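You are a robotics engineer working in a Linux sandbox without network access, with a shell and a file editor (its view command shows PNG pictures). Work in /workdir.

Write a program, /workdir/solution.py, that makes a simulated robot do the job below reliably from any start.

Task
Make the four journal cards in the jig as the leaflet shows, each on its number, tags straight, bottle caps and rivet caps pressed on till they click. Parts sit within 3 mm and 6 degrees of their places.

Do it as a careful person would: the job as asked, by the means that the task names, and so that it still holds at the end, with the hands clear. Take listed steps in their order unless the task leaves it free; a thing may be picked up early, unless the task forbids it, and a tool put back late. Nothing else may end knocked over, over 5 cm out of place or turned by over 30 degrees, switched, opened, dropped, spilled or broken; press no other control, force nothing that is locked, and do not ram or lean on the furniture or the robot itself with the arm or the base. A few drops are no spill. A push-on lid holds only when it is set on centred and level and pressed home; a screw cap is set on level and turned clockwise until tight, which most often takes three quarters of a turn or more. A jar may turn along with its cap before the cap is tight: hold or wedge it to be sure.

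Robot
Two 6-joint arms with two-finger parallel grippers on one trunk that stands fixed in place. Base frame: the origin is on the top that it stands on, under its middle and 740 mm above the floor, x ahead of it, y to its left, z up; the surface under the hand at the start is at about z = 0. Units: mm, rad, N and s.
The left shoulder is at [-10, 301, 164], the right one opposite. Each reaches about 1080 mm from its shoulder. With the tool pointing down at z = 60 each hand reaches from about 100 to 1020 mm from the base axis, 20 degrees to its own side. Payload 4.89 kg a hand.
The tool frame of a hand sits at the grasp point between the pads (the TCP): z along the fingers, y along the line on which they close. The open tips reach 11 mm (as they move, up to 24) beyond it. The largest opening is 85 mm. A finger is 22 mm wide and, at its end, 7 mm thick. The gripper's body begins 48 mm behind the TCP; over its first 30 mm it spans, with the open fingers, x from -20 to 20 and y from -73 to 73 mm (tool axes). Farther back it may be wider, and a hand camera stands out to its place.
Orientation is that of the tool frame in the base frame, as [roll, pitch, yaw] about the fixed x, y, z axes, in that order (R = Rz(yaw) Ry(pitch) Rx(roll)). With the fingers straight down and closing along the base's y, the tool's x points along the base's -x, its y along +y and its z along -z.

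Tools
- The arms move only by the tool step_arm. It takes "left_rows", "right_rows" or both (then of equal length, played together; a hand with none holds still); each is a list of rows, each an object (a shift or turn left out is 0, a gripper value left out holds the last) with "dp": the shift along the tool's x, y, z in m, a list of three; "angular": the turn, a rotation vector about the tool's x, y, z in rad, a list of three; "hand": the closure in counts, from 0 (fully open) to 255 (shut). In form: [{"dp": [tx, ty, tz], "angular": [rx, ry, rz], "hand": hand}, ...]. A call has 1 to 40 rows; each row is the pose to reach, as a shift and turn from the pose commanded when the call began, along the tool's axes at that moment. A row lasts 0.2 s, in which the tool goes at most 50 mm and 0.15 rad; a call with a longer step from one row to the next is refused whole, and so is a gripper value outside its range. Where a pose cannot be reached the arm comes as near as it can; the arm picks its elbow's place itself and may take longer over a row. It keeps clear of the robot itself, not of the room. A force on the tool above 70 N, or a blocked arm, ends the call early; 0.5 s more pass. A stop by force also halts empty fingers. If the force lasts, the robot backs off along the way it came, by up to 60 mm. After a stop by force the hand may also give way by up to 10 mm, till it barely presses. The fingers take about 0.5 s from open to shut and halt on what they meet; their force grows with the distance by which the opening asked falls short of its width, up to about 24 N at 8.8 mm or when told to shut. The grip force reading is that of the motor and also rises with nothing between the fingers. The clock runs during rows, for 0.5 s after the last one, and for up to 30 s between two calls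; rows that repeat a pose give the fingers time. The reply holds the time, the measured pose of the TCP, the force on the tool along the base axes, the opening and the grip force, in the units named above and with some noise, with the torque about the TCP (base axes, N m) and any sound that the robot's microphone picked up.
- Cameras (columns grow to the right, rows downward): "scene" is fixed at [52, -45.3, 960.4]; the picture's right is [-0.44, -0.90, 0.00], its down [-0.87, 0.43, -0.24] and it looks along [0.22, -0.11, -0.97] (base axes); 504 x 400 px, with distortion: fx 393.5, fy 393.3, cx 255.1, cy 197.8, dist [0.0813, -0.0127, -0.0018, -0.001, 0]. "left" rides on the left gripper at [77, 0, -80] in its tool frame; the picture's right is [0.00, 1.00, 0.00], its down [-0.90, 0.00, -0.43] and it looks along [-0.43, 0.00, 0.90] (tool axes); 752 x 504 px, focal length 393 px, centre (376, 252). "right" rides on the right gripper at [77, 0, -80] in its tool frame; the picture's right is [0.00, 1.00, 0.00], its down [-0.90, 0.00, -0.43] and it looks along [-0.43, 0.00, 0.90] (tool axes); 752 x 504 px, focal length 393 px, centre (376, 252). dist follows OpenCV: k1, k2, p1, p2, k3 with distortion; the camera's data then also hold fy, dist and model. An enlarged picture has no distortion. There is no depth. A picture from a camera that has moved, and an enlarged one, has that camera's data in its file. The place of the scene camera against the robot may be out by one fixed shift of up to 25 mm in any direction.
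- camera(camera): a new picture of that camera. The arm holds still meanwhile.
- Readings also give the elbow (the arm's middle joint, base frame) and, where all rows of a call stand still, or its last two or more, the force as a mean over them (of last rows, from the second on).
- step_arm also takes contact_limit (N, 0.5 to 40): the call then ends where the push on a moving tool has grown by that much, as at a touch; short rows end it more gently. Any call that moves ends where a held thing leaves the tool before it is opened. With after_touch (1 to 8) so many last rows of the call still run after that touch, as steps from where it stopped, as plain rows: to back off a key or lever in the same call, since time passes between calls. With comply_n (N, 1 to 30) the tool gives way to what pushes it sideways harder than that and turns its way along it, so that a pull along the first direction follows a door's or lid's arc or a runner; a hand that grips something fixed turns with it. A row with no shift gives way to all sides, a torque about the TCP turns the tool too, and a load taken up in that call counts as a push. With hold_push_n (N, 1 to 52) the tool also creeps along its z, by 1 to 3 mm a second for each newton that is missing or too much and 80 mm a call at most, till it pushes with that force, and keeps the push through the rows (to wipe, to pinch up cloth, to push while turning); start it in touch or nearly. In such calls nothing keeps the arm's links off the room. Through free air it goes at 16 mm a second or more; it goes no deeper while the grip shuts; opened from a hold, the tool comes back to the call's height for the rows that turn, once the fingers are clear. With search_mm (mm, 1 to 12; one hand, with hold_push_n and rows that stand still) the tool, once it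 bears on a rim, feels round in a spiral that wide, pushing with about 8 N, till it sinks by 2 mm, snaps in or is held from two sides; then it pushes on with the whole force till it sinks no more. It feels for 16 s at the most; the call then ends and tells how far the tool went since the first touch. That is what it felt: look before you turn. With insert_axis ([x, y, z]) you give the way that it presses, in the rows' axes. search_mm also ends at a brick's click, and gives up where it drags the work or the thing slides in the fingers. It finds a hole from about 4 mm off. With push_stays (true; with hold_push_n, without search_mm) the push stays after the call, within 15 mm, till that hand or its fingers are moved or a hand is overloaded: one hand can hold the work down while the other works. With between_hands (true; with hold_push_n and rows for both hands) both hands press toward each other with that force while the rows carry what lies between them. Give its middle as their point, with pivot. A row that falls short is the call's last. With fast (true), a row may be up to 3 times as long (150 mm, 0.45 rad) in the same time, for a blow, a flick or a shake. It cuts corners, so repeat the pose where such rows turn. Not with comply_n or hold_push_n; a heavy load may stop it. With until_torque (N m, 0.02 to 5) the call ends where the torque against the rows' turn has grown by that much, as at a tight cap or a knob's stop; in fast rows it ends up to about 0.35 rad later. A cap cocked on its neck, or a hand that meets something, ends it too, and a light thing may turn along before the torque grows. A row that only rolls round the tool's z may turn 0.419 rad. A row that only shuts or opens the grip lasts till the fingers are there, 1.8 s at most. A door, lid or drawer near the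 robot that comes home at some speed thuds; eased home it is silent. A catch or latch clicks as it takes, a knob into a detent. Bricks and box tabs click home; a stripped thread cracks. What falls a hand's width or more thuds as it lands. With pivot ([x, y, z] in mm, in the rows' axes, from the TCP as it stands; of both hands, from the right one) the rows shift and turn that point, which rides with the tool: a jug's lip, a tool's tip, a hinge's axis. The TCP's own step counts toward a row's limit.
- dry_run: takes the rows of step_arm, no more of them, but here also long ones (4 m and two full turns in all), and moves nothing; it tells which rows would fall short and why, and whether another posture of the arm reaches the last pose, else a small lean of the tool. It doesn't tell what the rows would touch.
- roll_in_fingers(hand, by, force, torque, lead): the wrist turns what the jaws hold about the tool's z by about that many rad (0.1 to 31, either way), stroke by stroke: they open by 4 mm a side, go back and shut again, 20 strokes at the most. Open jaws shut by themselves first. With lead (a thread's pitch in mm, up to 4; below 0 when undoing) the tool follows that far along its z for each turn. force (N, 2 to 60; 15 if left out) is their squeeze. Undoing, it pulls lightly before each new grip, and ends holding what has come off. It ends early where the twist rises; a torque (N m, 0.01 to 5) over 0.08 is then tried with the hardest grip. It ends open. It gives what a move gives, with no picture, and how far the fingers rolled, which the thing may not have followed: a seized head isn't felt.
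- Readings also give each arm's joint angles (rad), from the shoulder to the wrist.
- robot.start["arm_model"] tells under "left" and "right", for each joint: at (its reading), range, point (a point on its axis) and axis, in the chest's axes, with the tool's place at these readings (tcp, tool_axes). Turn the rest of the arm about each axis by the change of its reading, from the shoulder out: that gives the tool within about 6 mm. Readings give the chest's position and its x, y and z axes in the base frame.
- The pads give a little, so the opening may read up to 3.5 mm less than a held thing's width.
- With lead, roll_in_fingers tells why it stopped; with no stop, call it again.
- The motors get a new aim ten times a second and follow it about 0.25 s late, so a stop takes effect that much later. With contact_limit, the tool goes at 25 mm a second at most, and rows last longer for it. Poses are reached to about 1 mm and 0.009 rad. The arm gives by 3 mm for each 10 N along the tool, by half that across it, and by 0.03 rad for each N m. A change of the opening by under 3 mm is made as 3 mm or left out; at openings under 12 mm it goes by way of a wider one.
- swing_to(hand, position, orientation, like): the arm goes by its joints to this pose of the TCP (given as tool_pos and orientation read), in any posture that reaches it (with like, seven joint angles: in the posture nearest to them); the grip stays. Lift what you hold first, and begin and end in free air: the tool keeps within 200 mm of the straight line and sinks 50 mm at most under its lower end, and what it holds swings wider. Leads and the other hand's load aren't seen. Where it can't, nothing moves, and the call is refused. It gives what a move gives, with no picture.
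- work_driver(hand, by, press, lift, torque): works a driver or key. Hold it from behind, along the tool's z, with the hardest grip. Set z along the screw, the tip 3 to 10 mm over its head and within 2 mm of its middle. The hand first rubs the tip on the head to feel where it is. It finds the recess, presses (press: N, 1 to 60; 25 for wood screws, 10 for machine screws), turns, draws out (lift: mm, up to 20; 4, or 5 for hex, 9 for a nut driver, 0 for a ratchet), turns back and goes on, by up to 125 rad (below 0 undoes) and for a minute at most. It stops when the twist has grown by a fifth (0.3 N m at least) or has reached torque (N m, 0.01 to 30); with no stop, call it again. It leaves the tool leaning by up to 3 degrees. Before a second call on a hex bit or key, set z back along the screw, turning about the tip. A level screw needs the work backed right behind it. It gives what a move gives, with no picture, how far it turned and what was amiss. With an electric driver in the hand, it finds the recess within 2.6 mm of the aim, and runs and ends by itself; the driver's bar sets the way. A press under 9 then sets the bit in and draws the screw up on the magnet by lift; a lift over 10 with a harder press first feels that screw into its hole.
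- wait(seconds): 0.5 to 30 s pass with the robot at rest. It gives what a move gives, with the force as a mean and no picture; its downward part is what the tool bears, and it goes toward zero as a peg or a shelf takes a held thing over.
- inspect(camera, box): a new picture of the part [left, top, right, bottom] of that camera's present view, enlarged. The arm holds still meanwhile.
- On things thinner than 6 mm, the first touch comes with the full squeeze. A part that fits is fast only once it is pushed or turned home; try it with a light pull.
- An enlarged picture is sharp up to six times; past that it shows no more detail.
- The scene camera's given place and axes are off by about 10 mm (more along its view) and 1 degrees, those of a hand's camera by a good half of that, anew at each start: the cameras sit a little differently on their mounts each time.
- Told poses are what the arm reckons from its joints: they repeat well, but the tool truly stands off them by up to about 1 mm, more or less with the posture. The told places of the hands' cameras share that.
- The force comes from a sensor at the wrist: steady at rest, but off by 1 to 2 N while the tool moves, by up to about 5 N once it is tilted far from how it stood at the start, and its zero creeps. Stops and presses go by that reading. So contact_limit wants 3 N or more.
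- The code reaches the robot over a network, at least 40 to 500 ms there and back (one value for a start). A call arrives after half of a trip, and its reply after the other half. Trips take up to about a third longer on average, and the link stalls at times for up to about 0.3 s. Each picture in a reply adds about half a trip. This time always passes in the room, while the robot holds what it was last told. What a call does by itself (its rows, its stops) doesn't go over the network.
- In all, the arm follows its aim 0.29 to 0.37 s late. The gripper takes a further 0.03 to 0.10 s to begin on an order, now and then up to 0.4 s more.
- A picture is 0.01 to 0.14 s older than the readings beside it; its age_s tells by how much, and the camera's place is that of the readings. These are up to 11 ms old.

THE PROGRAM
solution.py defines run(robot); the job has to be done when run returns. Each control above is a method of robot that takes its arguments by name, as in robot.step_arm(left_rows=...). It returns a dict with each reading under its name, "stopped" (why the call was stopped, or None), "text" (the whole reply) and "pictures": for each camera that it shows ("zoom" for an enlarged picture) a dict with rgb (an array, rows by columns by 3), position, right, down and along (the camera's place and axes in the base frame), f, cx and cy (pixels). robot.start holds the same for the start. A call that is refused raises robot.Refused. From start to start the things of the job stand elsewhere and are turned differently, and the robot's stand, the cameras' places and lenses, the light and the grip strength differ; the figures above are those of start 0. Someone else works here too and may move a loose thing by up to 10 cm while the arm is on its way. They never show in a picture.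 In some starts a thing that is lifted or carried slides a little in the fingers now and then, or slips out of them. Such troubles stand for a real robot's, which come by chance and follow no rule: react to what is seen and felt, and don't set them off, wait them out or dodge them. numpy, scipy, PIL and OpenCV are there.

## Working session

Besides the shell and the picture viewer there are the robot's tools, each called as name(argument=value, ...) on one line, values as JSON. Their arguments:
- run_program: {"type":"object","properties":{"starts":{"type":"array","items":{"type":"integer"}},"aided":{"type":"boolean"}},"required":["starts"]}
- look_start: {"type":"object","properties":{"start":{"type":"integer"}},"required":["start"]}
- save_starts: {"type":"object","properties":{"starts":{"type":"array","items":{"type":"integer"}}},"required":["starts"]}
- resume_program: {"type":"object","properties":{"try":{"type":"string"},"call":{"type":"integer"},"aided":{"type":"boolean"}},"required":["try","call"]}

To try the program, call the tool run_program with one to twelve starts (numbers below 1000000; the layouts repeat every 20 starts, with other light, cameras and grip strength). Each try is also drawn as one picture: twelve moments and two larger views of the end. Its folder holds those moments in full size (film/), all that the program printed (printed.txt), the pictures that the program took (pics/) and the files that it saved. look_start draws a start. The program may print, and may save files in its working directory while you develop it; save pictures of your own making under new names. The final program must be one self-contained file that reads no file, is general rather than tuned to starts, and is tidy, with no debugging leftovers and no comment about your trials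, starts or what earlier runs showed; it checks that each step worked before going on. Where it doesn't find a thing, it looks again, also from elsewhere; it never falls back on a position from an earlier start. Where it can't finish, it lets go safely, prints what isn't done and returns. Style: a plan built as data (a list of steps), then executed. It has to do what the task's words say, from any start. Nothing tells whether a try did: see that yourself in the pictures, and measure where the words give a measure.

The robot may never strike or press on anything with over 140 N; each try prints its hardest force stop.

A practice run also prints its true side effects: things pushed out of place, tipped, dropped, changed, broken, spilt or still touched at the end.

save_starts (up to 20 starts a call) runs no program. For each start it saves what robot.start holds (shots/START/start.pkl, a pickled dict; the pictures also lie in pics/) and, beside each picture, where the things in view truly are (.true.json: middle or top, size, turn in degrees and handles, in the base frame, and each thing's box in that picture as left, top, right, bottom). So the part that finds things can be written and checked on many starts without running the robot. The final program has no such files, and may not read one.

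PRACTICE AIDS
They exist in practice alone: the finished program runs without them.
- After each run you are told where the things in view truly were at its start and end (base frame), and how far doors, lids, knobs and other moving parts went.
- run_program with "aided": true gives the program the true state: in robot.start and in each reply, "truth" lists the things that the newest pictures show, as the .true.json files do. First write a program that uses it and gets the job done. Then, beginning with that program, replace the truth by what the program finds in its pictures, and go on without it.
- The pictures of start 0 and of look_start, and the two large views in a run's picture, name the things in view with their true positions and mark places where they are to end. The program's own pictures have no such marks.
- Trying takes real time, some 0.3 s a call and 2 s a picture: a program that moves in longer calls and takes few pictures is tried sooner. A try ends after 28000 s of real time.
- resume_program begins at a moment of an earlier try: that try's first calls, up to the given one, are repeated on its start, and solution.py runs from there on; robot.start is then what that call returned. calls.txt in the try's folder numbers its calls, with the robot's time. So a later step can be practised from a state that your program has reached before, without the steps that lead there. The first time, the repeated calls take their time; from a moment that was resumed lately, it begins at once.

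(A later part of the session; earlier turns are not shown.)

```bash
cd /workdir && cat src/i_work.py
```

```text
# ---------------------------------------------------------------- the steps

RELEASE = 7.0
NUDGES = [(0, 0), (0, 0), (0.8, 0), (-0.8, 0), (0, 0.8), (0, -0.8)]
PRESS_FORCES = (20, 28, 36)
ROUNDS = 16


@dataclass
class Step:
    """Put a part on the card with this number, or a card into its pocket."""
    kind: Kind
    number: int
    place: Pose             # in the frame of the card or pocket
    after: Kind = None      # what has to be on that card already
    label: object = None
    review: bool = False    # whether it has been done before, and is only made good if need be

    def __str__(self):
        return f'card {self.number}' if self.kind is CARD else f'{self.kind.name} on card {self.number}'

    @property
    def key(self):
        return self.kind, self.number


def card_step(number, review=False):
    return Step(CARD, number, Pose.flat(0, 0, POCKET.height), label=number, review=review)


class Fitter:
    """Carries out steps in a surveyed cell."""

    def __init__(self, cell):
        self.cell, self.planner = cell, Planner(cell)
        self.last_seen = {}

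    def base(self, step):
        return self.cell.pockets[step.number] if step.kind is CARD else self.cell.placed[CARD, step.number]

    def seat(self, step):
        return self.base(step).pose @ step.place

    def perform(self, step):
        """Do a step, trying again after mishaps; gives None or the reason why it is not done."""
        placed, review, reason = self.cell.placed, step.review, 'it could not be brought into a good hold'
        finish = {CAP: self.press, RIVET: self.press, TAG: self.straighten}.get(step.kind, lambda step: None)
        for _ in range(ROUNDS):
            for kind in (CARD, step.after) if step.after else ():
                if (kind, step.number) not in placed:
                    return f'the {kind.name} under it is missing'
            try:
                if step.key not in placed:
                    self.advance(step)
                elif review:
                    self.confirm(step)
                if step.key in placed:
                    return finish(step)
            except Missing as trouble:
                return str(trouble)
            except Trouble as trouble:
                reason = str(trouble)
                at_card = step.after and np.hypot(*(self.cell.active.pose.p - self.seat(step).p)[:2]) < 50
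                self.free_hand(step)
                if at_card:
                    self.perform(card_step(step.number, review=True))
        return reason

    def advance(self, step):
        """Bring a part for a step to its seat or, failing that, to where it can be taken better."""
        part = self.find(step)
        grasp = self.approach(step, part)
        if self.seated(step, part):
            self.cell.loose.remove(part)
            self.cell.placed[step.key] = part
        elif grasp.haul is not None:
            self.drag(part, grasp)
        else:
            self.take(part, grasp)
            if grasp.goal is None:
                self.lay_down(grasp.hand, step)
            else:
                self.put(grasp.hand, step, grasp.goal)

    def free_hand(self, step):
        """After a mishap: lay a held part down, note where a dropped one fell, and lift the fingers."""
        hand = self.cell.active
        for _ in range(3):
            with suppress(Trouble):
                if hand.load:
                    hand.check_grip()
                    self.lay_down(hand, step)
        if hand.load:
            part = self.let_go(hand)
            self.last_seen[part.kind, part.label] = part.pose.p
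            self.cell.phantoms = []
        with suppress(Trouble):
            hand.rise()

    # ---- taking

    def find(self, step):
        """The nearest part for a step; one that has gone astray is looked for first."""
        seat, sort = self.seat(step).p, (step.kind, step.label)
        matches = [part for part in self.cell.loose if (part.kind, part.label) == sort]
        if not matches or sort in self.last_seen:
            try:
                return self.cell.search(*sort, self.last_seen.pop(sort, seat))
            except Missing:
                if not matches:
                    raise
        return min(matches, key=lambda part: (part.put_off, np.linalg.norm(part.pose.p - seat)))

    def lose(self, part):
        self.cell.loose = [other for other in self.cell.loose if other is not part]
        self.last_seen[part.kind, part.label] = part.pose.p
        self.cell.phantoms.append(part.pose.p)
        raise Trouble(f'the {part} is not where it was')

    def approach(self, step, part):
        """Hover over a part, ready to take it, and see exactly how it lies; gives the grasp."""
        cell, way = self.cell, HANDLING[part.kind]
        if part.rough and not cell.examine(part):
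            self.lose(part)
        for _ in range(3):
            if self.seated(step, part):
                return None
            before, grasp = part.pose, self.planner.choose(part, self.seat(step))
            self.planner.tried.append(part.pose @ grasp.hold.tool)
            shots = cell.view_twice(grasp.hand, part, self.planner.tried[-1], (way.width + way.play) * (grasp.haul is None))
            if not cell.locate(part, shots) or part.label != step.label:
                self.lose(part)
            if np.dot(part.pose.apart(before), [1, 30]) < 4:
                return grasp
            self.planner.tried.pop()
        raise Trouble(f'the {part} looks different each time')

    def pinch(self, hand, part, hold):
        """Come down over a part with open fingers and close them on it."""
        way, tool = HANDLING[part.kind], part.pose @ hold.tool
        above, opening = tool.shifted(3 * UP), way.width + way.play
        hand.settle(above.shifted(-(part.kind.height + 3) * tool.R[:, 2]))
        if hand.feel([above, tool.shifted(-4 * UP) if hold.grounded else tool], 4):
            if hand.pose.p[2] - tool.p[2] > 2.2:
                raise Trouble(f'the fingers met something on their way to the {part}')
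            hand.play([hand.aim.shifted((tip_reach(way.width) - tip_reach(opening) - 0.4) * UP)] * 2)
        hand.grip(way.width - way.squeeze)
        if not -3 < hand.gap - way.width < 2:
            hand.grip(opening)
            raise Trouble(f'the fingers did not close squarely on the {part}')

    def take(self, part, grasp):
        hand = grasp.hand
        self.pinch(hand, part, grasp.hold)
        self.cell.loose.remove(part)
        hand.load, hand.hold = part, replace(grasp.hold, tool=part.pose.inverse() @ hand.pose)
        hand.rise()

    def drag(self, part, grasp):
        """Press lightly on a part with the shut fingertips and slide it along."""
        hand, tool = grasp.hand, part.pose @ grasp.hold.tool
        part.rough = True
        hand.settle(tool.shifted(4 * UP))
        if not hand.feel([tool.shifted(-5 * UP)], 4) or abs(hand.pose.p[2] - tool.p[2]) > 2.5:
            raise Trouble(f'the fingertips did not come down on the {part}')
        start = hand.aim.shifted(-1.8 * UP)
        hand.play([start] * 2)
        hand.play(line(start, start.shifted(grasp.haul), 4), contact_limit=12)
        part.pose = part.pose.shifted(at_height(hand.pose.p - start.p, 0))
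        hand.rise()

    # ---- putting

    def gauge(self, hand, shot):
        """Measure how the part sits in the fingers; gives how far over its seat the fingertips will stop it."""
        part, way, expected = hand.load, HANDLING[hand.load.kind], hand.carried
        trials = []
        for rank, slack in enumerate((LEVEL,) if part.kind is RIVET else (LEVEL, TILTED, LOOSE)):
            part.pose = expected
            trials.append((fit(part, [shot], slack, 5 if slack is LOOSE else 2.5) - 0.09 * rank, part.pose))
        share, part.pose = max(trials, key=lambda trial: trial[0])
        if share > 0.35:
            hand.hold.tool = part.pose.inverse() @ hand.pose
        slid = np.linalg.norm((hand.pose.R.T @ (part.pose.p - expected.p))[::2])
        stop = tips_below(hand.pose, way.width, part.pose.p[2]) - way.room
        if share < 0.35 or part.pose.tilt > 10 * DEG or stop > way.lead - 0.7 or part.kind is RIVET and slid > 2:
            raise Trouble(f'the {part} sits askew in the fingers')
        return stop

    def lower(self, hand, tool, lead, end):
        """Come straight down to a height over a pose, or till something is felt; gives the height reached."""
        hand.settle(tool.shifted((lead + 3) * UP))
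        hand.feel([tool.shifted(end * UP)], 4.5, 0.8)
        return hand.pose.p[2] - tool.p[2]

    def let_go(self, hand):
        part, hand.load = hand.load, None
        part.pose = hand.carried
        hand.grip(HANDLING[part.kind].width + RELEASE)
        return part

    def lay_down(self, hand, step):
        """Set the held part down on a free spot, to be taken afresh."""
        tool = self.planner.landing(hand, self.seat(step))
        self.cell.travel(hand, hovering(tool))
        if self.lower(hand, tool, 12, -6) > 10:
            self.planner.blocked.append(tool.p)
            raise Trouble(f'there is no room to lay the {hand.load} down')
        part = self.let_go(hand)
        part.rough, part.put_off = True, -1
        self.cell.loose.append(part)
        hand.rise()

    def put(self, hand, step, goal):
        """Set the held part on its seat; a cap is let go just above where it would begin to click."""
        cell, way, base = self.cell, HANDLING[step.kind], self.base(step)
        shots = cell.view_twice(hand, base, self.seat(step) @ goal @ hand.hold.tool)
        if cell.pin_down(base, shots) < 0.25:
            raise Trouble(f'the {base} cannot be made out')
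        shot = shots[-1]
        for offset in NUDGES:
            engaged = max(way.engaged, self.gauge(hand, shot) + 0.5)
            held = hand.carried
            hold = hand.hold.tool if step.kind is CARD else Pose.flat(*held.p, held.yaw).inverse() @ hand.pose
            tool = (self.seat(step) @ goal @ hold).shifted([*offset, 0])
            hand.heard = ''
            if self.lower(hand, tool, way.lead, way.loose + 0.6 if way.loose else -1.5) < engaged:
                break
            hand.rise()
            shot = hand.shoot(frame(hand.load, hand.carried))
        else:
            raise Trouble(f'the {hand.load} does not go down into its place')
        part = cell.placed[step.key] = self.let_go(hand)
        part.pose = (self.seat(step) @ goal).shifted(way.loose * UP)
        if not self.glance(hand, step):
            self.confirm(step)

    # ---- checking and finishing

    def seated(self, step, part, within=4.0):
        """Whether a part sits on its seat; a tag on its post may still have to be turned straight."""
        off = self.seat(step).inverse() @ part.pose
        pin = np.array([TAG_HOLE * (part.kind is TAG), 0, 0])
        return (np.hypot(*(off @ pin - pin)[:2]) < within and abs(off.p[2] - HANDLING[part.kind].loose / 2) < 2.2
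                and abs(off.yaw) < {CARD: 4, TAG: 30}.get(part.kind, 360) * DEG and off.tilt < 6 * DEG)

    def glance(self, hand, step):
        """Lift the fingers off a part; tells whether it plainly sits on its seat."""
        part = self.cell.placed[step.key]
        hand.rise()
        return fit(part, [hand.shoot(frame(part))], LEVEL, 2, self.cell.cover(part)) > 0.55 and self.seated(step, part, 1.8)

    def confirm(self, step):
        """Look at a placed part from two sides; if it is off its seat, it counts as loose again."""
        cell, part = self.cell, self.cell.placed[step.key]
        found = cell.examine(part)
        if found and self.seated(step, part):
            return
        del cell.placed[step.key]
        if not found:
            self.lose(part)
        cell.loose.append(part)
        part.put_off = -1
        raise Trouble(f'the {part} did not settle in its place')

    def straighten(self, step):
        """Turn a tag about its post till it lies straight; gives None once it does."""
        cell, part, way = self.cell, self.cell.placed[step.key], HANDLING[TAG]
        post = Pose.flat(TAG_HOLE, 0, 0)
        for tolerance in (3, 3.5, 4, 5):
            skew = wrap(self.seat(step).yaw - part.pose.yaw)
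            if abs(skew) < tolerance * DEG:
                return None
            grasp = self.planner.best(part, [Place(self.seat(step))], np.inf, True)
            if grasp.hand is None:
                break
            hand = grasp.hand
            cell.travel(hand, hovering(part.pose @ grasp.hold.tool), way.width + way.play)
            self.pinch(hand, part, grasp.hold)
            swing = part.pose @ post @ spun(skew) @ (part.pose @ post).inverse()
            hand.play(line(hand.aim, swing @ hand.aim, 1) + [swing @ hand.aim] * 2)
            hand.grip(way.width + RELEASE)
            part.pose = swing @ part.pose
            if not self.glance(hand, step):
                self.confirm(step)
        return 'it is not straight'

    def press(self, step):
        """Press a cap home with the shut fingertips; gives None once it has clicked."""
        cell, part = self.cell, self.cell.placed[step.key]
        clicked = 'snap' in cell.active.heard
        hand, tool = self.planner.presser(part, self.seat(step))
        for force in PRESS_FORCES:
            hand.heard = ''
            cell.travel(hand, hovering(tool), 0)
            hand.settle(tool.shifted(5 * UP), 0.8)
            hand.feel([tool.shifted(-(3 + force / 2) * UP)], force)
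            hand.rise()
            if clicked or 'snap' in hand.heard:
                part.pose, hand.heard = Pose(self.seat(step).p, part.pose.R), ''
                return None
        return 'it did not click'


NUMBERS = (8, 5, 3, 9)
COLOURS = ('yellow', 'white', 'orange', 'pink')
TAG_PLACE = Pose.flat(TAG_POST[0] - TAG_HOLE, TAG_POST[1], 3)
PLAN = [
    *(card_step(n) for n in NUMBERS),
    *(Step(DAISY, n, Pose.flat(*DAISY_POST, 3), CARD, colour) for n, colour in zip(NUMBERS, COLOURS)),
    *(Step(CAP, n, Pose.flat(*DAISY_POST, 6), DAISY) for n in NUMBERS),
    *(Step(TAG, n, TAG_PLACE, CARD) for n in NUMBERS),
    *(Step(RIVET, n, Pose.flat(*TAG_POST, 6), TAG) for n in NUMBERS),
    *(step for n in NUMBERS for step in (card_step(n, review=True), Step(TAG, n, TAG_PLACE, CARD, review=True)))]


def run(robot):
    cell = Cell(robot)
    try:
        cell.survey()
        fitter = Fitter(cell)
        faults = {str(step): fitter.perform(step) for step in PLAN}
    except Trouble as trouble:
        faults = {'all four cards': str(trouble)}
    with suppress(Trouble):
        cell.park(cell.active)
    for step, fault in faults.items():
        if fault:
            print(f'Not done: {step} ({fault}).')
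    if not any(faults.values()):
        print('All four cards are made.')
```

```bash
cd /workdir && cat src/c_kin.py src/d_room.py src/f_hand.py
```

```text
# ---------------------------------------------------------------- the arm's shape

UPPER_ARM, FOREARM, WRIST_REACH, TOOL_LENGTH = 425.0, 392.0, 100.0, 242.0
SHOULDER_SIDE, FOREARM_SIDE, WRIST_SIDE = 138.0, 7.0, 134.0
FOLDED = 2.8
OPEN = 85.0
PAD_WIDTH, PAD_THICKNESS = 22.0, 7.0
CAMERA_MOUNT = Pose(np.array([77.0, 0.0, -80.0]),
                    rot([0, -25.5 * DEG, 0]) @ turn(np.pi / 2))


def tip_reach(gap):
    """How far the fingertips stand beyond the TCP at an opening."""
    return np.sqrt(57.15 ** 2 - (gap / 2 - 5.5) ** 2) - 32.85


def hand_balls(gap):
    """Balls (x, y, z, radius) in the tool frame over the hand's body, and over its fingers."""
    tip, half = tip_reach(gap), gap / 2
    body = [(0, 0, z, 41) for z in (-135, -115)]
    body += [(80, y, z, 22) for y in (-8, 8) for z in (-95, -108)]
    body += [(-41, y, z, 16) for y in (-9, 9) for z in (-88, -110)]
    fingers = []
    for side in (-1, 1):
        knuckle, elbow = np.array([55 + gap / 12, tip - 80 - gap / 8]), np.array([half + 26, tip - 44])
        body += [(0, side * 22, z, 23) for z in (-72, -90)]
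        for x in (-1, 1):
            body += [(6 * x, side * y, z, 9) for y, z in np.linspace(knuckle, elbow, 4)]
            body += [(13 * x, side * y, z, 7) for y, z in np.linspace((13, -70), (half + 8, tip - 37), 5)[1:]]
        for x in (-1, 0, 1):
            fingers += [(7.5 * x, side * (half + 3.5), tip - 3.5, 3.5)]
            fingers += [(11 * x, side * (half + out), tip, 0) for out in (0, PAD_THICKNESS)]
            fingers += [(5 * x, side * (half + 6), tip - back, 6.5) for back in (12, 22, 32)]
    return np.array(body, float), np.array(fingers, float)


class Linkage:
    """Kinematics of one arm; the left one is the mirror image of the right one."""

    def __init__(self, model, chest):
        self.base = np.array(chest, float) + model['point'][0]
        self.mirror = np.array([1.0, model['axis'][0][2], 1.0]).round()
        self.limits = np.delete(np.array(model['range'], float), 2, axis=0)

    def joints(self, pose):
        """Joint angles for a tool pose; NaN if it is out of reach."""
        x, z = pose.R[:, 0] * self.mirror, pose.R[:, 2] * self.mirror
        wrist = (pose.p - self.base) * self.mirror - TOOL_LENGTH * z
        radius = np.hypot(wrist[0], wrist[1])
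        if radius < WRIST_SIDE + 5:
            return np.full(6, np.nan)
        pan = np.arctan2(wrist[1], wrist[0]) - np.arcsin(WRIST_SIDE / radius)
        c, s = np.cos(pan), np.sin(pan)
        frame = np.array([[c, s, 0], [-s, c, 0], [0, 0, 1]])
        x, z, wrist = frame @ x, frame @ z, frame @ wrist
        slope = np.arctan2(-z[0], -z[2])
        a = np.array([np.cos(slope), 0, -np.sin(slope)])
        out, up = wrist[0] - WRIST_REACH * a[0], wrist[2] - WRIST_REACH * a[2]
        bend = (out ** 2 + up ** 2 - UPPER_ARM ** 2 - FOREARM ** 2) / (2 * UPPER_ARM * FOREARM)
        if abs(bend) > 1:
            return np.full(6, np.nan)
        elbow = np.arccos(bend)
        lift = np.arctan2(out, up) - np.arctan2(FOREARM * np.sin(elbow), UPPER_ARM + FOREARM * bend)
        b = np.array([z[1] * a[2], z[2] * a[0] - z[0] * a[2], -z[1] * a[0]])
        return np.array([pan, lift, elbow, lift + elbow - slope, np.arccos(z[1]),
                         np.arctan2(-x @ b, -x @ a)])

    def slack(self, q):
        """Least distance of the joints from their limits and from a stretched or folded elbow."""
        q = np.atleast_2d(q)
        ends = np.minimum(q - self.limits[:, 0], self.limits[:, 1] - q).min(axis=1)
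        return np.min([ends, (q[:, 2] - 0.2) / 2, FOLDED - q[:, 2]], axis=0)

    def frames(self, q):
        """Shoulder axis, elbow, wrist joints, wrist axis, TCP and tool axes for rows of angles."""
        q = np.atleast_2d(q)[:, :, None]
        zero = 0 * q[:, 0]
        u = np.hstack([np.cos(q[:, 0]), np.sin(q[:, 0]), zero])
        v = np.hstack([-np.sin(q[:, 0]), np.cos(q[:, 0]), zero])
        bent, slope = q[:, 1] + q[:, 2], q[:, 1] + q[:, 2] - q[:, 3]
        elbow = UPPER_ARM * (np.sin(q[:, 1]) * u + np.cos(q[:, 1]) * UP) + FOREARM_SIDE * v
        first = elbow + FOREARM * (np.sin(bent) * u + np.cos(bent) * UP)
        a = np.cos(slope) * u - np.sin(slope) * UP
        second = first + (WRIST_SIDE - FOREARM_SIDE) * v
        z = np.cos(q[:, 4]) * v + np.sin(q[:, 4]) * np.cross(v, a)
        x = -np.cos(q[:, 5]) * a - np.sin(q[:, 5]) * np.cross(z, a)
        tcp = second + WRIST_REACH * a + TOOL_LENGTH * z
        v, a, x, z = (w * self.mirror for w in (v, a, x, z))
        elbow, first, second, tcp = (w * self.mirror + self.base for w in (elbow, first, second, tcp))
        return v, elbow, first, second, a, tcp, np.stack([x, np.cross(z, x), z], axis=-1)

    def poses(self, q):
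        return [Pose(p, R) for p, R in zip(*self.frames(q)[-2:])]

    def balls(self, q, gap):
        """Centres (a row for each posture) and radii of balls over the parts of the arm."""
        v, elbow, first, second, a, tcp, axes = self.frames(q)
        z, base = axes[:, :, 2], self.base + 0 * v
        shoulder, knee = base + SHOULDER_SIDE * v, elbow + (SHOULDER_SIDE - FOREARM_SIDE) * v

        def rods(*spans):
            centres = [one + t * (two - one) for one, two, _, n in spans for t in np.linspace(0, 1, n)]
            return np.stack(centres, axis=1), np.array([r for _, _, r, n in spans for _ in range(n)])

        body, fingers = ((tcp[:, None] + np.einsum('nij,mj->nmi', axes, b[:, :3]), b[:, 3]) for b in hand_balls(gap))
        root = shoulder + 0.25 * (knee - shoulder)
        return {'column': rods((base - 150 * UP, base, 58, 1), (base - 95 * UP, base - 25 * UP, 77, 3),
                               (base, shoulder, 64, 3), (shoulder, root, 58, 3)),
                'arm': rods((root, knee, 56, 7), (knee, elbow + 15 * v, 58, 3), (elbow, first, 41, 9)),
                'wrist': rods((first - 20 * v, second, 42, 5), (second - 12 * a, second + (WRIST_REACH + 10) * a, 42, 5),
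                              (tcp - (TOOL_LENGTH + 20) * z, tcp - 160 * z, 42, 4)),
                'body': body, 'fingers': fingers}


# ---------------------------------------------------------------- obstacles

@dataclass(eq=False)
class Solid:
    """A box or upright cylinder; its pose sits in the middle of its foot."""
    pose: Pose
    size: tuple
    round: bool = False


def block(low, high):
    low, high = np.array(low, float), np.array(high, float)
    return Solid(Pose(at_height((low + high) / 2, low[2])), high - low)


def solids_of(thing):
    """The solids that a thing is made of."""
    pose, kind = thing.pose, thing.kind
    solids = [Solid(pose, kind.size, kind.round)]
    if kind is CARD:
        solids += [Solid(pose @ Pose.flat(*post, CARD.height), POST_SIZE, True) for post in (DAISY_POST, TAG_POST)]
    if kind is POCKET:
        for sx, sy in itertools.product((-1, 1), repeat=2):
            solids += [Solid(pose @ Pose.flat(sx * 40.4, sy * 30.3, 0), (15.8, 3.6, GUIDE_HEIGHT)),
                       Solid(pose @ Pose.flat(sx * 46.4, sy * 24.3, 0), (3.8, 15.6, GUIDE_HEIGHT))]
    return solids


def beyond(one, two):
    """The signed distance from a square corner, given those from its two faces."""
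    return np.sqrt(np.maximum(one, 0) ** 2 + np.maximum(two, 0) ** 2) + np.minimum(np.maximum(one, two), 0)


class Obstacles:
    """Distances to a set of solids and balls."""

    def __init__(self, solids, balls):
        axes, half = np.array([s.pose.R for s in solids]), np.array([s.size for s in solids], float) / 2
        middles = np.array([s.pose @ [0, 0, s.size[2] / 2] for s in solids])
        self.axes = axes.transpose(2, 0, 1).astype(np.float32)
        self.origin = np.einsum('sj,sjk->ks', middles, axes)[..., None].astype(np.float32)
        self.bend = (half[:, :1] * [[s.round] for s in solids]).astype(np.float32)
        self.half = half.T[..., None].astype(np.float32)
        self.balls = balls

    def distance(self, points):
        x, y, z = np.abs(self.axes @ points.T.astype(np.float32) - self.origin) - self.half
        solid = beyond(beyond(x + self.bend, y + self.bend) - self.bend, z)
        centres, radii = self.balls
        return np.minimum(solid.min(axis=0), (cdist(points, centres) - radii).min(axis=1))


# ---------------------------------------------------------------- a hand

MARGINS = {'arm': 8, 'wrist': 8, 'body': 3, 'fingers': 0}
ARM_GAP = 26.0          # that the robot keeps between a hand and an arm
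SHUFFLES = np.random.default_rng(0).uniform(-1, 1, (90, 6)) * [12, 12, 12, 0.05, 0.05, 0.05]


def vantage(axes, point, distance, ahead, aside=0.0):
    """The tool pose whose camera sees a point from that far, at those angles to the tool's z."""
    ray = np.array([-np.tan(ahead), np.tan(aside), 1])
    return Pose(point - axes @ (distance * ray / np.linalg.norm(ray) + CAMERA_MOUNT.p), axes)


def line(start, end, step):
    distance, angle = start.apart(end)
    count = 1 + int(max(distance / step, angle / 0.1))
    return [start.toward(end, k / count) for k in range(1, count + 1)]


class Hand:
    """One arm with its gripper and camera."""

    def __init__(self, robot, side):
        self.robot, self.side = robot, side
        self.arm = Linkage(robot.start['arm_model'][side], robot.start['chest position'])
        self.lens = robot.start['pictures'][side]
        self.home = Pose(self.arm.base + [140, -np.sign(self.arm.base[1]) * WRIST_SIDE, 396], pointing(0))
        self.correction, self.aligned = Pose(np.zeros(3)), False
        self.white = np.ones(3)
        self.load, self.hold = None, None
        self.heard = ''
        self.take_readings(robot.start)
        self.aim, self.trail = self.pose, []

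    def take_readings(self, reply):
        self.pose = Pose(np.array(reply[f'{self.side}_tool_pos'], float),
                         Rotation.from_euler('xyz', reply[f'{self.side}_orientation']).as_matrix())
        self.angles = np.delete(np.array(reply[f'{self.side}_joint angles'], float), 2)
        self.force = np.array(reply[f'{self.side}_force'], float)
        self.gap = reply[f'{self.side}_finger_gap']
        self.heard += str(reply.get('heard', ''))

    # ---- moving

    def play(self, poses, gap=None, **limits):
        """Run through poses, one row each; tells why the robot stopped early, if it did."""
        for first in range(0, len(poses), 40):
            path = [self.aim] + poses[first:first + 40]
            steps = [self.aim.inverse() @ pose for pose in path[1:]]
            rows = [{'dp': (step.p / 1000).tolist(), 'angular': rotvec(step.R).tolist()} for step in steps]
            if gap is not None:
                rows[0]['hand'] = int(np.clip(round(255 * (1 - gap / OPEN)), 0, 255))
            try:
                reply = self.robot.step_arm(**{f'{self.side}_rows': rows}, **limits)
            except self.robot.Refused as refusal:
                raise Trouble(f'a move was refused: {refusal}') from refusal
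            self.take_readings(reply)
            self.aim = path[-1]
            if reply['stopped']:
                passed = [pose for one, two in zip(path, path[1:]) for pose in [one] + line(one, two, 0.3)]
                self.aim = min(passed, key=lambda pose: np.dot(pose.apart(self.pose), [1, 100]))
                return reply['stopped']
        return None

    def follow(self, poses, gap=None):
        """Run through poses in free air and make sure that the hand got there."""
        stop = self.play(poses + poses[-1:], gap)
        distance, angle = self.pose.apart(poses[-1])
        self.check_grip()
        if stop or distance > 1.6 or angle > 0.012:
            self.aim = self.pose
            if stop or distance > 15 or angle > 0.06:
                raise Trouble(f'the {self.side} arm did not get to its pose ({stop or "out of reach"})')
            self.play(line(self.aim, poses[-1], 20) + poses[-1:])

    def settle(self, target, tolerance=0.45):
        """Go straight to a pose and correct the aim till the hand is there."""
        self.follow(line(self.aim, target, 15))
        for _ in range(4):
            error = target.p - self.pose.p
            if np.hypot(error[0], error[1]) <= tolerance:
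                return
            self.aim = self.aim.shifted(-0.7 * error)
            self.play([target, target])

    def feel(self, stops, limit, step=1.5):
        """Creep through poses; tells whether something was touched on the way."""
        poses = [pose for one, two in zip([self.aim] + stops, stops) for pose in line(one, two, step)]
        stop = self.play(poses, contact_limit=limit)
        self.check_grip()
        if not stop and self.pose.apart(stops[-1])[0] > limit / 2 + 1:
            self.aim = self.pose
            raise Trouble(f'the {self.side} arm does not reach down there')
        return bool(stop)

    def rise(self):
        """Lift the fingers a little, if the arm lets them, and draw them back till they clear all the parts."""
        if self.aim.p[2] < HOVER - 3:
            start = self.aim.shifted(LIFT * UP)
            try:
                self.follow(line(self.aim, start, 5) + line(start, hovering(start), 14))
            except Trouble:
                self.check_grip()
                self.follow(line(self.aim, hovering(self.aim), 8))

    def grip(self, gap):
        self.play([self.aim] * 3, gap)

    @property
    def carried(self):
        """The pose of the part in the fingers."""
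        return self.pose @ self.hold.tool.inverse()

    def check_grip(self):
        if self.load and self.gap < HANDLING[self.load.kind].width - 3:
            raise Dropped(f'the {self.load} is not in the fingers')

    # ---- planning

    def clearance(self, poses, gap, obstacles):
        """The least room, in each pose, round the fingers and round the rest of the arm."""
        result = np.full((2, len(poses)), -np.inf)
        angles = np.array([self.arm.joints(pose) for pose in poses])
        within = np.isfinite(angles[:, 0])
        if not within.any():
            return result
        balls = self.arm.balls(angles[within], gap)
        room = {'joints': 200 * self.arm.slack(angles[within]) - 12}
        for name, margin in MARGINS.items():
            centres, radii = balls[name]
            distance = obstacles.distance(centres.reshape(-1, 3)).reshape(len(centres), -1)
            room[name] = (distance - radii).min(axis=1) - margin
        for one, two in itertools.product(('body', 'fingers'), ('column', 'arm')):
            between = np.linalg.norm(balls[one][0][:, :, None] - balls[two][0][:, None], axis=3)
            room[one, two] = (between - balls[one][1][:, None] - balls[two][1]).min(axis=(1, 2)) - ARM_GAP - 4
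        result[:, within] = room.pop('fingers'), np.min(list(room.values()), axis=0)
        return result

    def effort(self, pose):
        """How far the joints have to turn to a pose."""
        return np.abs(self.arm.joints(pose) - self.angles).max()

    def bulk(self, pose, margin=0.0):
        """Centres and radii of balls over the whole arm with the tool in a pose."""
        balls = self.arm.balls(self.arm.joints(pose), self.gap).values()
        return np.vstack([centres[0] for centres, _ in balls]), np.concatenate([radii for _, radii in balls]) + margin

    def leg(self, start, end, level):
        """Poses from one to another as the joints would go or, if level, swinging evenly round the base."""
        ends = np.array([self.arm.joints(start), self.arm.joints(end)])
        one, two = start.p - self.arm.base, end.p - self.arm.base
        sweep = wrap(np.arctan2(two[1], two[0]) - np.arctan2(one[1], one[0]))
        two = turn(-sweep) @ two
        count = 1 + int(np.abs(ends[1] - ends[0]).max() / 0.12)
        while True:
            shares = np.arange(1, count + 1) / count
            poses = self.arm.poses(ends[0] + shares[:, None] * (ends[1] - ends[0]))
            if level:
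                poses = [Pose(self.arm.base + turn(t * sweep) @ (one + t * (two - one)), pose.R)
                         for t, pose in zip(shares, poses)]
            steps = np.max([a.apart(b) for a, b in zip([start] + poses, poses)], axis=0)
            excess = np.max(steps / [28 if self.load else 42, 0.13])
            if excess <= 1:
                return poses
            count = 1 + int(count * excess)

    def retreat(self, pose, gap, obstacles):
        """Small steps from a pose, each into more room, till there is enough or no more to be had."""
        poses, room = [pose], self.clearance([pose], gap, obstacles).min()
        while room < 10:
            options = [poses[-1] @ nudge(twist) for twist in SHUFFLES]
            rooms = self.clearance(options, gap, obstacles).min(axis=0)
            if rooms.max() <= room + 0.3:
                break
            poses, room = poses + [options[rooms.argmax()]], rooms.max()
        return poses

    def route(self, goal, gap, obstacles):
        """Poses that lead to a goal clear of everything, or None."""
        if self.clearance([goal], gap, obstacles).min() < -9:
            return None
        leaving, arriving = (self.retreat(pose, gap, obstacles) for pose in (self.aim, goal))
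        middle = self.link(leaving[-1], arriving[-1], gap, obstacles)
        return middle and leaving[1:] + middle + arriving[-2::-1]

    def link(self, start, goal, gap, obstacles):
        """Free poses from a start to a goal, by way of other stops if need be; or None."""
        stops = [start, goal, self.home]
        for pose in stops[:2]:
            inward = at_height(self.arm.base - pose.p, 0)
            ways = -pose.R[:, 2], UP, inward / np.linalg.norm(inward), [1, 0, 0], [0, -np.sign(pose.p[1]), 0]
            stops += [pose.shifted(np.multiply(way, length)) for way in ways for length in (70, 180)]
            stops += [Pose(np.array([350, 0.8 * pose.p[1] + y, z]), pointing(other.yaw + np.pi))
                      for other in stops[:2] for y in (0, 0.3 * self.arm.base[1]) for z in (130, 320)]
        stops += self.trail
        room = self.clearance(stops, gap, obstacles).min(axis=0)
        needed = min(8, *(room[:2] - 1))
        if not np.isfinite(needed):
            return None
        stops = [stop for stop, free in zip(stops, room >= needed) if free]
        angles = np.array([self.arm.joints(stop) for stop in stops])
        lengths, legs = 1 + cdist(angles, angles), {}
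        while True:
            before = dijkstra(lengths, indices=1, return_predecessors=True)[1]
            poses, at = [], 0
            if before[at] < 0:
                return None
            while at != 1:
                hop = at, before[at]
                if hop not in legs:
                    tries = (self.leg(stops[hop[0]], stops[hop[1]], level) for level in (True, False))
                    legs[hop] = next((leg for leg in tries if self.clearance(leg, gap, obstacles).min() >= needed), None)
                if not legs[hop]:
                    lengths[hop] = lengths[hop[::-1]] = np.inf
                    break
                poses, at = poses + poses[-1:] + legs[hop], hop[1]
            else:
                return poses

    # ---- looking

    def hidden(self, pose, points, solids):
        """The share of the points that the arm or these solids hide from the camera."""
        shares = np.linspace(0.03, 0.6, 12)[:, None, None]
        rays = (points + shares * (pose @ CAMERA_MOUNT.p - points)).reshape(-1, 3)
        return (Obstacles(solids, self.bulk(pose)).distance(rays).reshape(len(shares), -1) < 0).any(axis=0).mean()

    def blockers(self, pose):
        """The parts of the gripper that are in front of the camera."""
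        tip, half = tip_reach(self.gap), self.gap / 2
        boxes = [block((-21, -76, tip - 110), (21, 76, tip - 62))]
        for side in (-1, 1):
            for inner, outer, width, back, front in ((0, 14, 13, 40, -2), (-1, 24, 15, 52, 30), (-1, 45, 19, 64, 46)):
                low, high = sorted((side * (half + inner), side * (half + outer)))
                boxes.append(block((-width, low, tip - back), (width, high, tip - front)))
        return [Solid(pose @ box.pose, box.size) for box in boxes]

    def shoot(self, points=None):
        """A picture enlarged to take in these points, or the whole view."""
        size = np.array(self.lens['rgb'].shape[1::-1], float)
        middle, half = size / 2, size / 2
        if points is not None:
            local = (self.pose @ CAMERA_MOUNT @ self.correction).inverse() @ points
            pixels = self.lens['f'] * local[:, :2] / np.maximum(local[:, 2:], 1) + [self.lens['cx'], self.lens['cy']]
            low, high = np.clip(pixels.min(axis=0), 0, size), np.clip(pixels.max(axis=0), 0, size)
            half = size / 2 * np.clip(((high - low) / size).max(), 1 / 6, 1)
            middle = np.clip((low + high) / 2, half, size - half)
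        box = [int(round(v)) for v in (*(middle - half), *(middle + half))]
        picture = self.robot.inspect(camera=self.side, box=box)['pictures']['zoom']
        load = [Solid(self.carried @ Pose(-2 * UP), np.add(self.load.kind.size, 4))] if self.load else []
        return Shot(picture, self, self.blockers(self.pose), load)
```

```bash
cd /workdir && cat src/g_hold.py src/hh_plan.py
```

```text
# ---------------------------------------------------------------- ways to hold a part

@dataclass
class Handling:
    """How a kind of part is held and fitted; heights count from its foot."""
    width: float            # between the pads
    play: float             # by how much more they open to come down over it
    squeeze: float          # by how much less they are told to open when they hold it
    headings: tuple         # of the hand against the part, in degrees
    pitch: int              # the step, in degrees, by which the part may be spun
    span: float             # half the length along which the pads have to bear
    bearing: tuple          # the heights at which they can bear
    depths: tuple           # to which the fingertips may go, the best first
    lying: float            # the foot's height where the part is laid out
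    stand: tuple            # the size of what it lies on there
    lead: float             # how far above its seat it first meets the posts or guides
    engaged: float          # how far above its seat it is safe to let go
    loose: float = 0.0      # how far above its seat it rests till it is pressed on
    middle: float = 0.0     # where along its x it is held
    room: float = 0.0       # for the fingertips below its seat

    @property
    def spins(self):
        return [spun(angle * DEG) for angle in range(0, 360, self.pitch)]


HANDLING = {
    CARD: Handling(56, 12, 4.5, (0, 180), 360, 5, (2.5,), (-3.5, -6, 0), 17, (72, 42), 5, 3.5, room=7),
    DAISY: Handling(36.9, 10, 4.5, (15,), 30, 4.9, (2.5,), (-2.6, -4, -6, 0), 17, (16, 16), 8, 5.5),
    CAP: Handling(29, 10, 4.5, (0,), 30, 0, (2.2,), (-1.8, -4, 0), 15, (16, 16), 5, 3.8, 1.3),
    TAG: Handling(18, 10, 4.5, (0, 180), 360, 3, (2.5,), (-2.6, -4, -6, 0), 17, (26, 8), 8, 5.5, middle=-6),
    RIVET: Handling(13, 8, 8, (0,), 10, 0, (0, 2, 4, 6.5), (0,), 4, (), 5, 3.8, 1.9)}
LEANS = np.array([0, 6, 12, 18, 24, 30, 37, 45, 53, 60]) * DEG
RIGHTING_TILT = 22 * DEG
TILT_COST = 20.0        # of leaving a part tilted by one radian
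LIFT, HOVER = 9.0, 82.0


@dataclass(eq=False)
class Hold:
    tool: Pose              # in the part's frame
    before: float           # the part's tilt where it is picked up
    after: float            # and where it is set down
    grounded: bool          # whether the fingertips go down to the surface that it lies on
    cost: float
    spin: float = 0.0       # of the tool round the part's axis, from the plane in which the part tips


def hovering(tool):
    """The pose, straight back from this one, in which the fingers clear all the parts."""
    return tool.shifted(tool.R[:, 2] * min(0, tool.p[2] - HOVER) / -tool.R[2, 2])


def tips_below(tool, width, level):
    """How far the fingertips reach below a level."""
    return level - (tool @ [[side * PAD_WIDTH / 2, 0, tip_reach(width)] for side in (-1, 1)])[:, 2].min()


def purchase(way, tool):
    """How far from their edges the pads bear on a part."""
    points = tool.inverse() @ [[(x, 0, z) for x in (-way.span, way.span)] for z in way.bearing]
    inside = np.minimum(tip_reach(way.width) - points[..., 2], (PAD_WIDTH / 2 - np.abs(points[..., 0])) / 1.5)
    return inside.min(axis=1).max()


def shifts_of(kind, before, after, lean, depth):
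    """The holds that differ only in where along the pads' ends the part sits."""
    way, holds = HANDLING[kind], []
    for shift in np.arange(-14.0, 15):
        axes = pointing(0, -lean if before else lean)
        tool = Pose([shift, 0, 0] - tip_reach(way.width) * axes[:, 2], axes)
        tool = kind.stance(before).inverse() @ tool.shifted(tips_below(tool, way.width, depth) * UP)
        grip, down = purchase(way, tool), kind.stance(after) @ tool
        drop = max(0, tips_below(down, way.width, 0)) if after != before else 0
        steepest = max(lean, np.pi - down.tilt)
        if grip > 0.4 and drop < 5 and steepest < LEANS[-1] + 0.01:
            cost = steepest / DEG / 6 + 1.5 * max(0, 3.5 - grip) ** 2 - 0.05 * grip + 0.02 * abs(shift) + 0.3 * drop ** 2
            holds.append(Hold(tool, before, after, depth == 0, cost + TILT_COST * after))
    return holds


def holds_of(kind):
    """The ways to hold a part, the best first; those that tip it toward upright come before those that do not."""
    way, holds = HANDLING[kind], []
    for before, lean, (rank, depth) in itertools.product(kind.tilts, LEANS, enumerate(way.depths)):
        for after in {before, {0: 0, np.pi / 2: RIGHTING_TILT, np.pi: np.pi / 2}[before]}:
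            shifts = shifts_of(kind, before, after, lean, depth)
            if shifts:
                best = min(range(len(shifts)), key=lambda k: shifts[k].cost)
                for hold, heading, mirror in itertools.product(
                        shifts[best::-2] if kind is RIVET and not before else [shifts[best]], way.headings, (0, np.pi)):
                    holds.append(replace(hold, tool=Pose.flat(way.middle, 0, 0, heading * DEG) @ hold.tool @ spun(mirror),
                                         cost=hold.cost + (8 if rank and hold.grounded else 1.5 * rank)))
    return sorted(holds, key=lambda hold: hold.cost)


HOLDS = {kind: holds_of(kind) for kind in HANDLING}


# ---------------------------------------------------------------- choosing hand and hold

AWKWARD = 14.0      # the cost of a grasp from which on dragging the part clear is considered


@dataclass
class Place:
    """Somewhere to set a part down."""
    pose: Pose
    cost: float = 0.0
    room: float = 0.0       # for the fingertips below it
    loose: float = 0.0      # how far above it the part comes to rest
    drop: float = 7.0       # from how high the part may be let go


@dataclass
class Grasp:
    cost: float
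    hand: Hand = None
    hold: Hold = None
    goal: Pose = None       # the part's pose in the frame of its seat; None if it is laid down on the way
    haul: np.ndarray = None     # if it is not lifted: the way along which the shut fingertips drag it


class Planner:
    """Finds the ways in which the arms can get at the parts."""

    def __init__(self, cell):
        self.cell = cell
        self.tried = []
        self.blocked = []

    def strain(self, hand, tools, gaps, without):
        """The cost of working in each of these poses; infinite where the arm does not fit."""
        obstacles = self.cell.obstacles(hand, self.cell.near(tools[0].p, 260, without))
        room = np.full((2, len(tools)), np.inf)
        for gap, lift, share in [(gap, 2, 0) for gap in gaps] + [(gaps[0], LIFT, share) for share in (0, 0.35, 0.9)]:
            open_yet = np.flatnonzero((room[0] > 1) & (room[1] > -4))
            if len(open_yet):
                poses = [tools[k].shifted(lift * UP + share * (hovering(tools[k]).p - tools[k].p)) for k in open_yet]
                room[:, open_yet] = np.minimum(room[:, open_yet], hand.clearance(poses, gap, obstacles))
        fingers, rest = room
        cost = 3 * np.maximum(0, 2 - fingers) + np.maximum(0, 24 - rest) / 8 + 2 * np.maximum(0, -rest)
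        return np.where((fingers > 1) & (rest > -4), cost + (hand is not self.cell.active) / 2, np.inf)

    def setting(self, hand, part, hold, place):
        """The tool poses that set a held part down at a place, one for each spin, and their costs."""
        way = HANDLING[part.kind]
        down = part.kind.stance(hold.after) @ spun(-hold.spin) @ hold.tool
        lift = max(place.loose, tips_below(down, way.width, -place.room))
        tools = [place.pose @ spin @ down.shifted(lift * UP) for spin in way.spins]
        costs = self.strain(hand, tools, (way.width + RELEASE,), part) + (np.inf if lift > place.drop else place.cost)
        if hold.after == np.pi / 2:
            costs = costs + np.roll(costs, len(costs) // 2)
        return tools, costs

    def best(self, part, places, limit, direct):
        """The cheapest grasp, under a limit, that gets a part to one of these places."""
        way, best = HANDLING[part.kind], Grasp(limit)
        spins, weight = way.spins, 2 if direct else 1
        for hold in HOLDS[part.kind]:
            if weight * hold.cost + min(place.cost for place in places) >= best.cost:
                break
            if abs(hold.before - part.pose.tilt) > np.pi / 4 or direct and hold.before:
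                continue
            picks = [part.pose @ spin @ hold.tool for spin in spins]
            repeats = np.array([sum(np.dot(tool.apart(other), [1, 30]) < 12 for other in self.tried) for tool in picks])
            for hand in (hand for hand in self.cell.hands if hand.aligned):
                picking = weight * hold.cost + 1.5 * repeats + self.strain(hand, picks, (way.width + way.play, way.width), part)
                for place in places:
                    if picking.min() + place.cost >= best.cost:
                        break
                    puts, putting = self.setting(hand, part, hold, place)
                    first, last = (np.nan_to_num([hand.arm.joints(tool)[5] for tool in tools]) for tools in (picks, puts))
                    costs = ((picking + 0.1 * np.abs(first - hand.angles[5]))[:, None] + putting
                             + 0.1 * np.abs(first[:, None] - last) - 0.5 * np.eye(len(spins)))
                    i, j = np.unravel_index(costs.argmin(), costs.shape)
                    if costs[i, j] < best.cost:
                        best = Grasp(costs[i, j], hand, replace(hold, tool=spins[i] @ hold.tool, spin=spins[i].yaw),
                                     spins[j] @ spins[i].inverse() if direct else None)
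        return best

    def direct(self, part, seat, limit):
        way = HANDLING[part.kind]
        return self.best(part, [Place(seat, 0, way.room, way.loose, way.engaged - 1.2)], limit, True)

    def spots(self, part, seat):
        """Free places from which a part could go on to its seat, the best first."""
        cell, kind = self.cell, part.kind
        spots = [Place(pose @ spun(angle), room=7) for other, pose in cell.stands if other is kind
                 for angle in ((0,) if kind.round else (0, np.pi))]
        grid = [Pose.flat(x, seat.p[1] + y, 0, -np.pi / 2) for x in range(150, 490, 20) for y in range(-240, 300, 30)]
        others = Obstacles([*cell.tall, *cell.solids(part)[1:]], (np.array([hand.arm.base for hand in cell.hands]), 170))
        room = others.distance(np.array([pose.p + 4 * UP for pose in grid])) - kind.radius
        for pose in sorted(itertools.compress(grid, room > 22), key=lambda pose: np.linalg.norm(pose.p - seat.p)):
            if all(np.linalg.norm(pose.p - spot.pose.p) > 90 for spot in spots if not spot.room):
                spots.append(Place(pose))
        taken = [(thing.pose.p, thing.kind.radius) for thing in cell.loose if thing is not part]
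        taken += [(point, 0) for point in self.blocked]
        spots = [spot for spot in spots
                 if all(np.hypot(*(spot.pose.p - point)[:2]) > min(radius, 25) + min(kind.radius, 25) + 5 for point, radius in taken)]
        for spot in spots:
            spot.cost = self.direct(Thing(kind, spot.pose), seat, 6 if kind is RIVET else 30).cost
        return sorted(spots, key=lambda spot: spot.cost)

    def outlets(self, part):
        """The ways along which a part can slide on its surface to where it is easy to get at, with their costs."""
        cell, foot = self.cell, at_height(part.middle, (part.pose @ part.kind.rims[..., :3])[..., 2].min())
        solids, bases = cell.near(foot, 200, part), (np.array([hand.arm.base for hand in cell.hands]), 170)
        below = [solid for solid in solids if solid.pose.p[2] + solid.size[2] < foot[2] + 2]
        floor, others = Obstacles(below, bases), Obstacles([*cell.tall, *(s for s in solids if s not in below)], bases)
        axes = [pointing(heading * DEG, lean * DEG) for heading in range(0, 360, 45) for lean in (0, 12, 24)]
        outlets = []
        for angle, length in itertools.product(range(0, 360, 20), (30, 60, 90, 120)):
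            way = turn(angle * DEG) @ [length, 0, 0]
            track = foot + np.linspace(0, 1, 13)[:, None] * way
            room = others.distance(track + 5 * UP) - part.kind.radius
            if floor.distance(track).max() < 2 and room.min() > min(3, room[0] - 0.5):
                tools = [Pose(track[-1] + 3 * UP - tip_reach(0) * R[:, 2] + PAD_WIDTH / 2 * abs(R[2, 0]) * UP, R) for R in axes]
                width = HANDLING[part.kind].width
                cost = min(self.strain(hand, tools, (width + 8,), part).min() for hand in cell.hands if hand.aligned)
                outlets.append((min(cost, 12) + length / 40, way))
        return sorted(outlets, key=lambda outlet: outlet[0])[:12]

    def touches(self, hand, part):
        """Poses with the most room in which the lowest edge of a hand's shut fingertips is on top of a part."""
        top = at_height(part.middle, (part.pose @ part.kind.rims[..., :3])[..., 2].max())
        tips = np.array(list(itertools.product((-11, 11), (-PAD_THICKNESS, PAD_THICKNESS), [tip_reach(0)])))
        obstacles, dice = self.cell.obstacles(hand, self.cell.near(top, 260, part)), np.random.default_rng(len(self.tried))
        angles = dice.uniform([-np.pi, 0, -np.pi], [np.pi, LEANS[-1], np.pi], (1200, 3))
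        for spread in (0.2, 0.1, 0.05, 0.0):
            tools = []
            for heading, lean, roll in angles:
                axes = pointing(heading, min(lean, LEANS[-1])) @ turn(roll)
                weights = np.exp(-tips @ axes[2] / 1.5)
                tools.append(Pose(top - axes @ np.average(tips, axis=0, weights=weights), axes))
            order = np.argsort(-np.minimum(*hand.clearance([t.shifted(2 * UP) for t in tools], 0, obstacles) * [[8], [1]]))[:30]
            angles = np.repeat(angles[order], 10, axis=0) + dice.normal(0, spread, (300, 3))
        return [tools[k] for k in order]

    def haul(self, part):
        """The grasp in which the shut fingertips press on a part in a nook and drag it out."""
        best, outlets = Grasp(np.inf), self.outlets(part)
        for hand in (hand for hand in self.cell.hands if hand.aligned and outlets):
            touches = self.touches(hand, part)
            for cost, way in outlets:
                tools = [tool.shifted(-1.5 * way / np.linalg.norm(way)) for tool in touches]
                costs = cost + np.max([self.strain(hand, [tool.shifted(share * way) for tool in tools], (0,), part)
                                       for share in (0, 0.3, 0.6, 1)], axis=0)
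                if costs.min() < best.cost:
                    hold = Hold(part.pose.inverse() @ tools[costs.argmin()], part.pose.tilt, part.pose.tilt, False, 0)
                    best = Grasp(costs.min(), hand, hold, haul=way)
        return best

    def choose(self, part, seat):
        """The grasp that takes a part to its seat or, if that is awkward, to a spot on the way."""
        penalty = 5 if part.kind is RIVET else 12
        grasp = self.direct(part, seat, penalty + 6)
        if grasp.hand is None:
            spots = self.spots(part, seat)
            relay = self.best(part, spots, np.inf, False) if spots else Grasp(np.inf)
            awkwardness = relay.cost - TILT_COST * part.pose.tilt
            if awkwardness > AWKWARD:
                haul = self.haul(part)
                relay = haul if haul.cost + AWKWARD / 2 < awkwardness else relay
            grasp = self.direct(part, seat, relay.cost + penalty) if relay.haul is None else relay
            grasp = grasp if grasp.hand else relay
        if grasp.hand is None:
            part.rough, part.put_off = True, part.put_off + 1
            raise Trouble(f'neither hand can get at the {part}')
        return grasp

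    def landing(self, hand, seat):
        """The tool pose in which the held part is best laid down."""
        options = [option for spot in self.spots(hand.load, seat)
                   for option in zip(*self.setting(hand, hand.load, hand.hold, spot)) if np.isfinite(option[1])]
        if not options:
            raise Trouble(f'there is no free spot for the {hand.load}')
        return min(options, key=lambda option: option[1] + 0.3 * hand.effort(option[0]))[0]

    def presser(self, part, seat):
        """The hand and the pose in which its shut fingertips rest on a cap that is home."""
        options = []
        for hand, lean in itertools.product(self.cell.hands, (0, 6, -6, 12, -12)):
            axes = [pointing(heading * DEG, lean * DEG) for heading in range(0, 360, 15)]
            tools = [Pose(seat @ [0, 0, part.kind.height] - tip_reach(0) * R[:, 2], R) for R in axes]
            options += [(cost + abs(lean) + 0.3 * hand.effort(tool), hand, tool)
                        for cost, tool in zip(self.strain(hand, tools, (0,), part), tools) if np.isfinite(cost)]
        if not options:
            raise Trouble(f'neither hand can press the {part}')
        return min(options, key=lambda option: option[0])[1:]
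```

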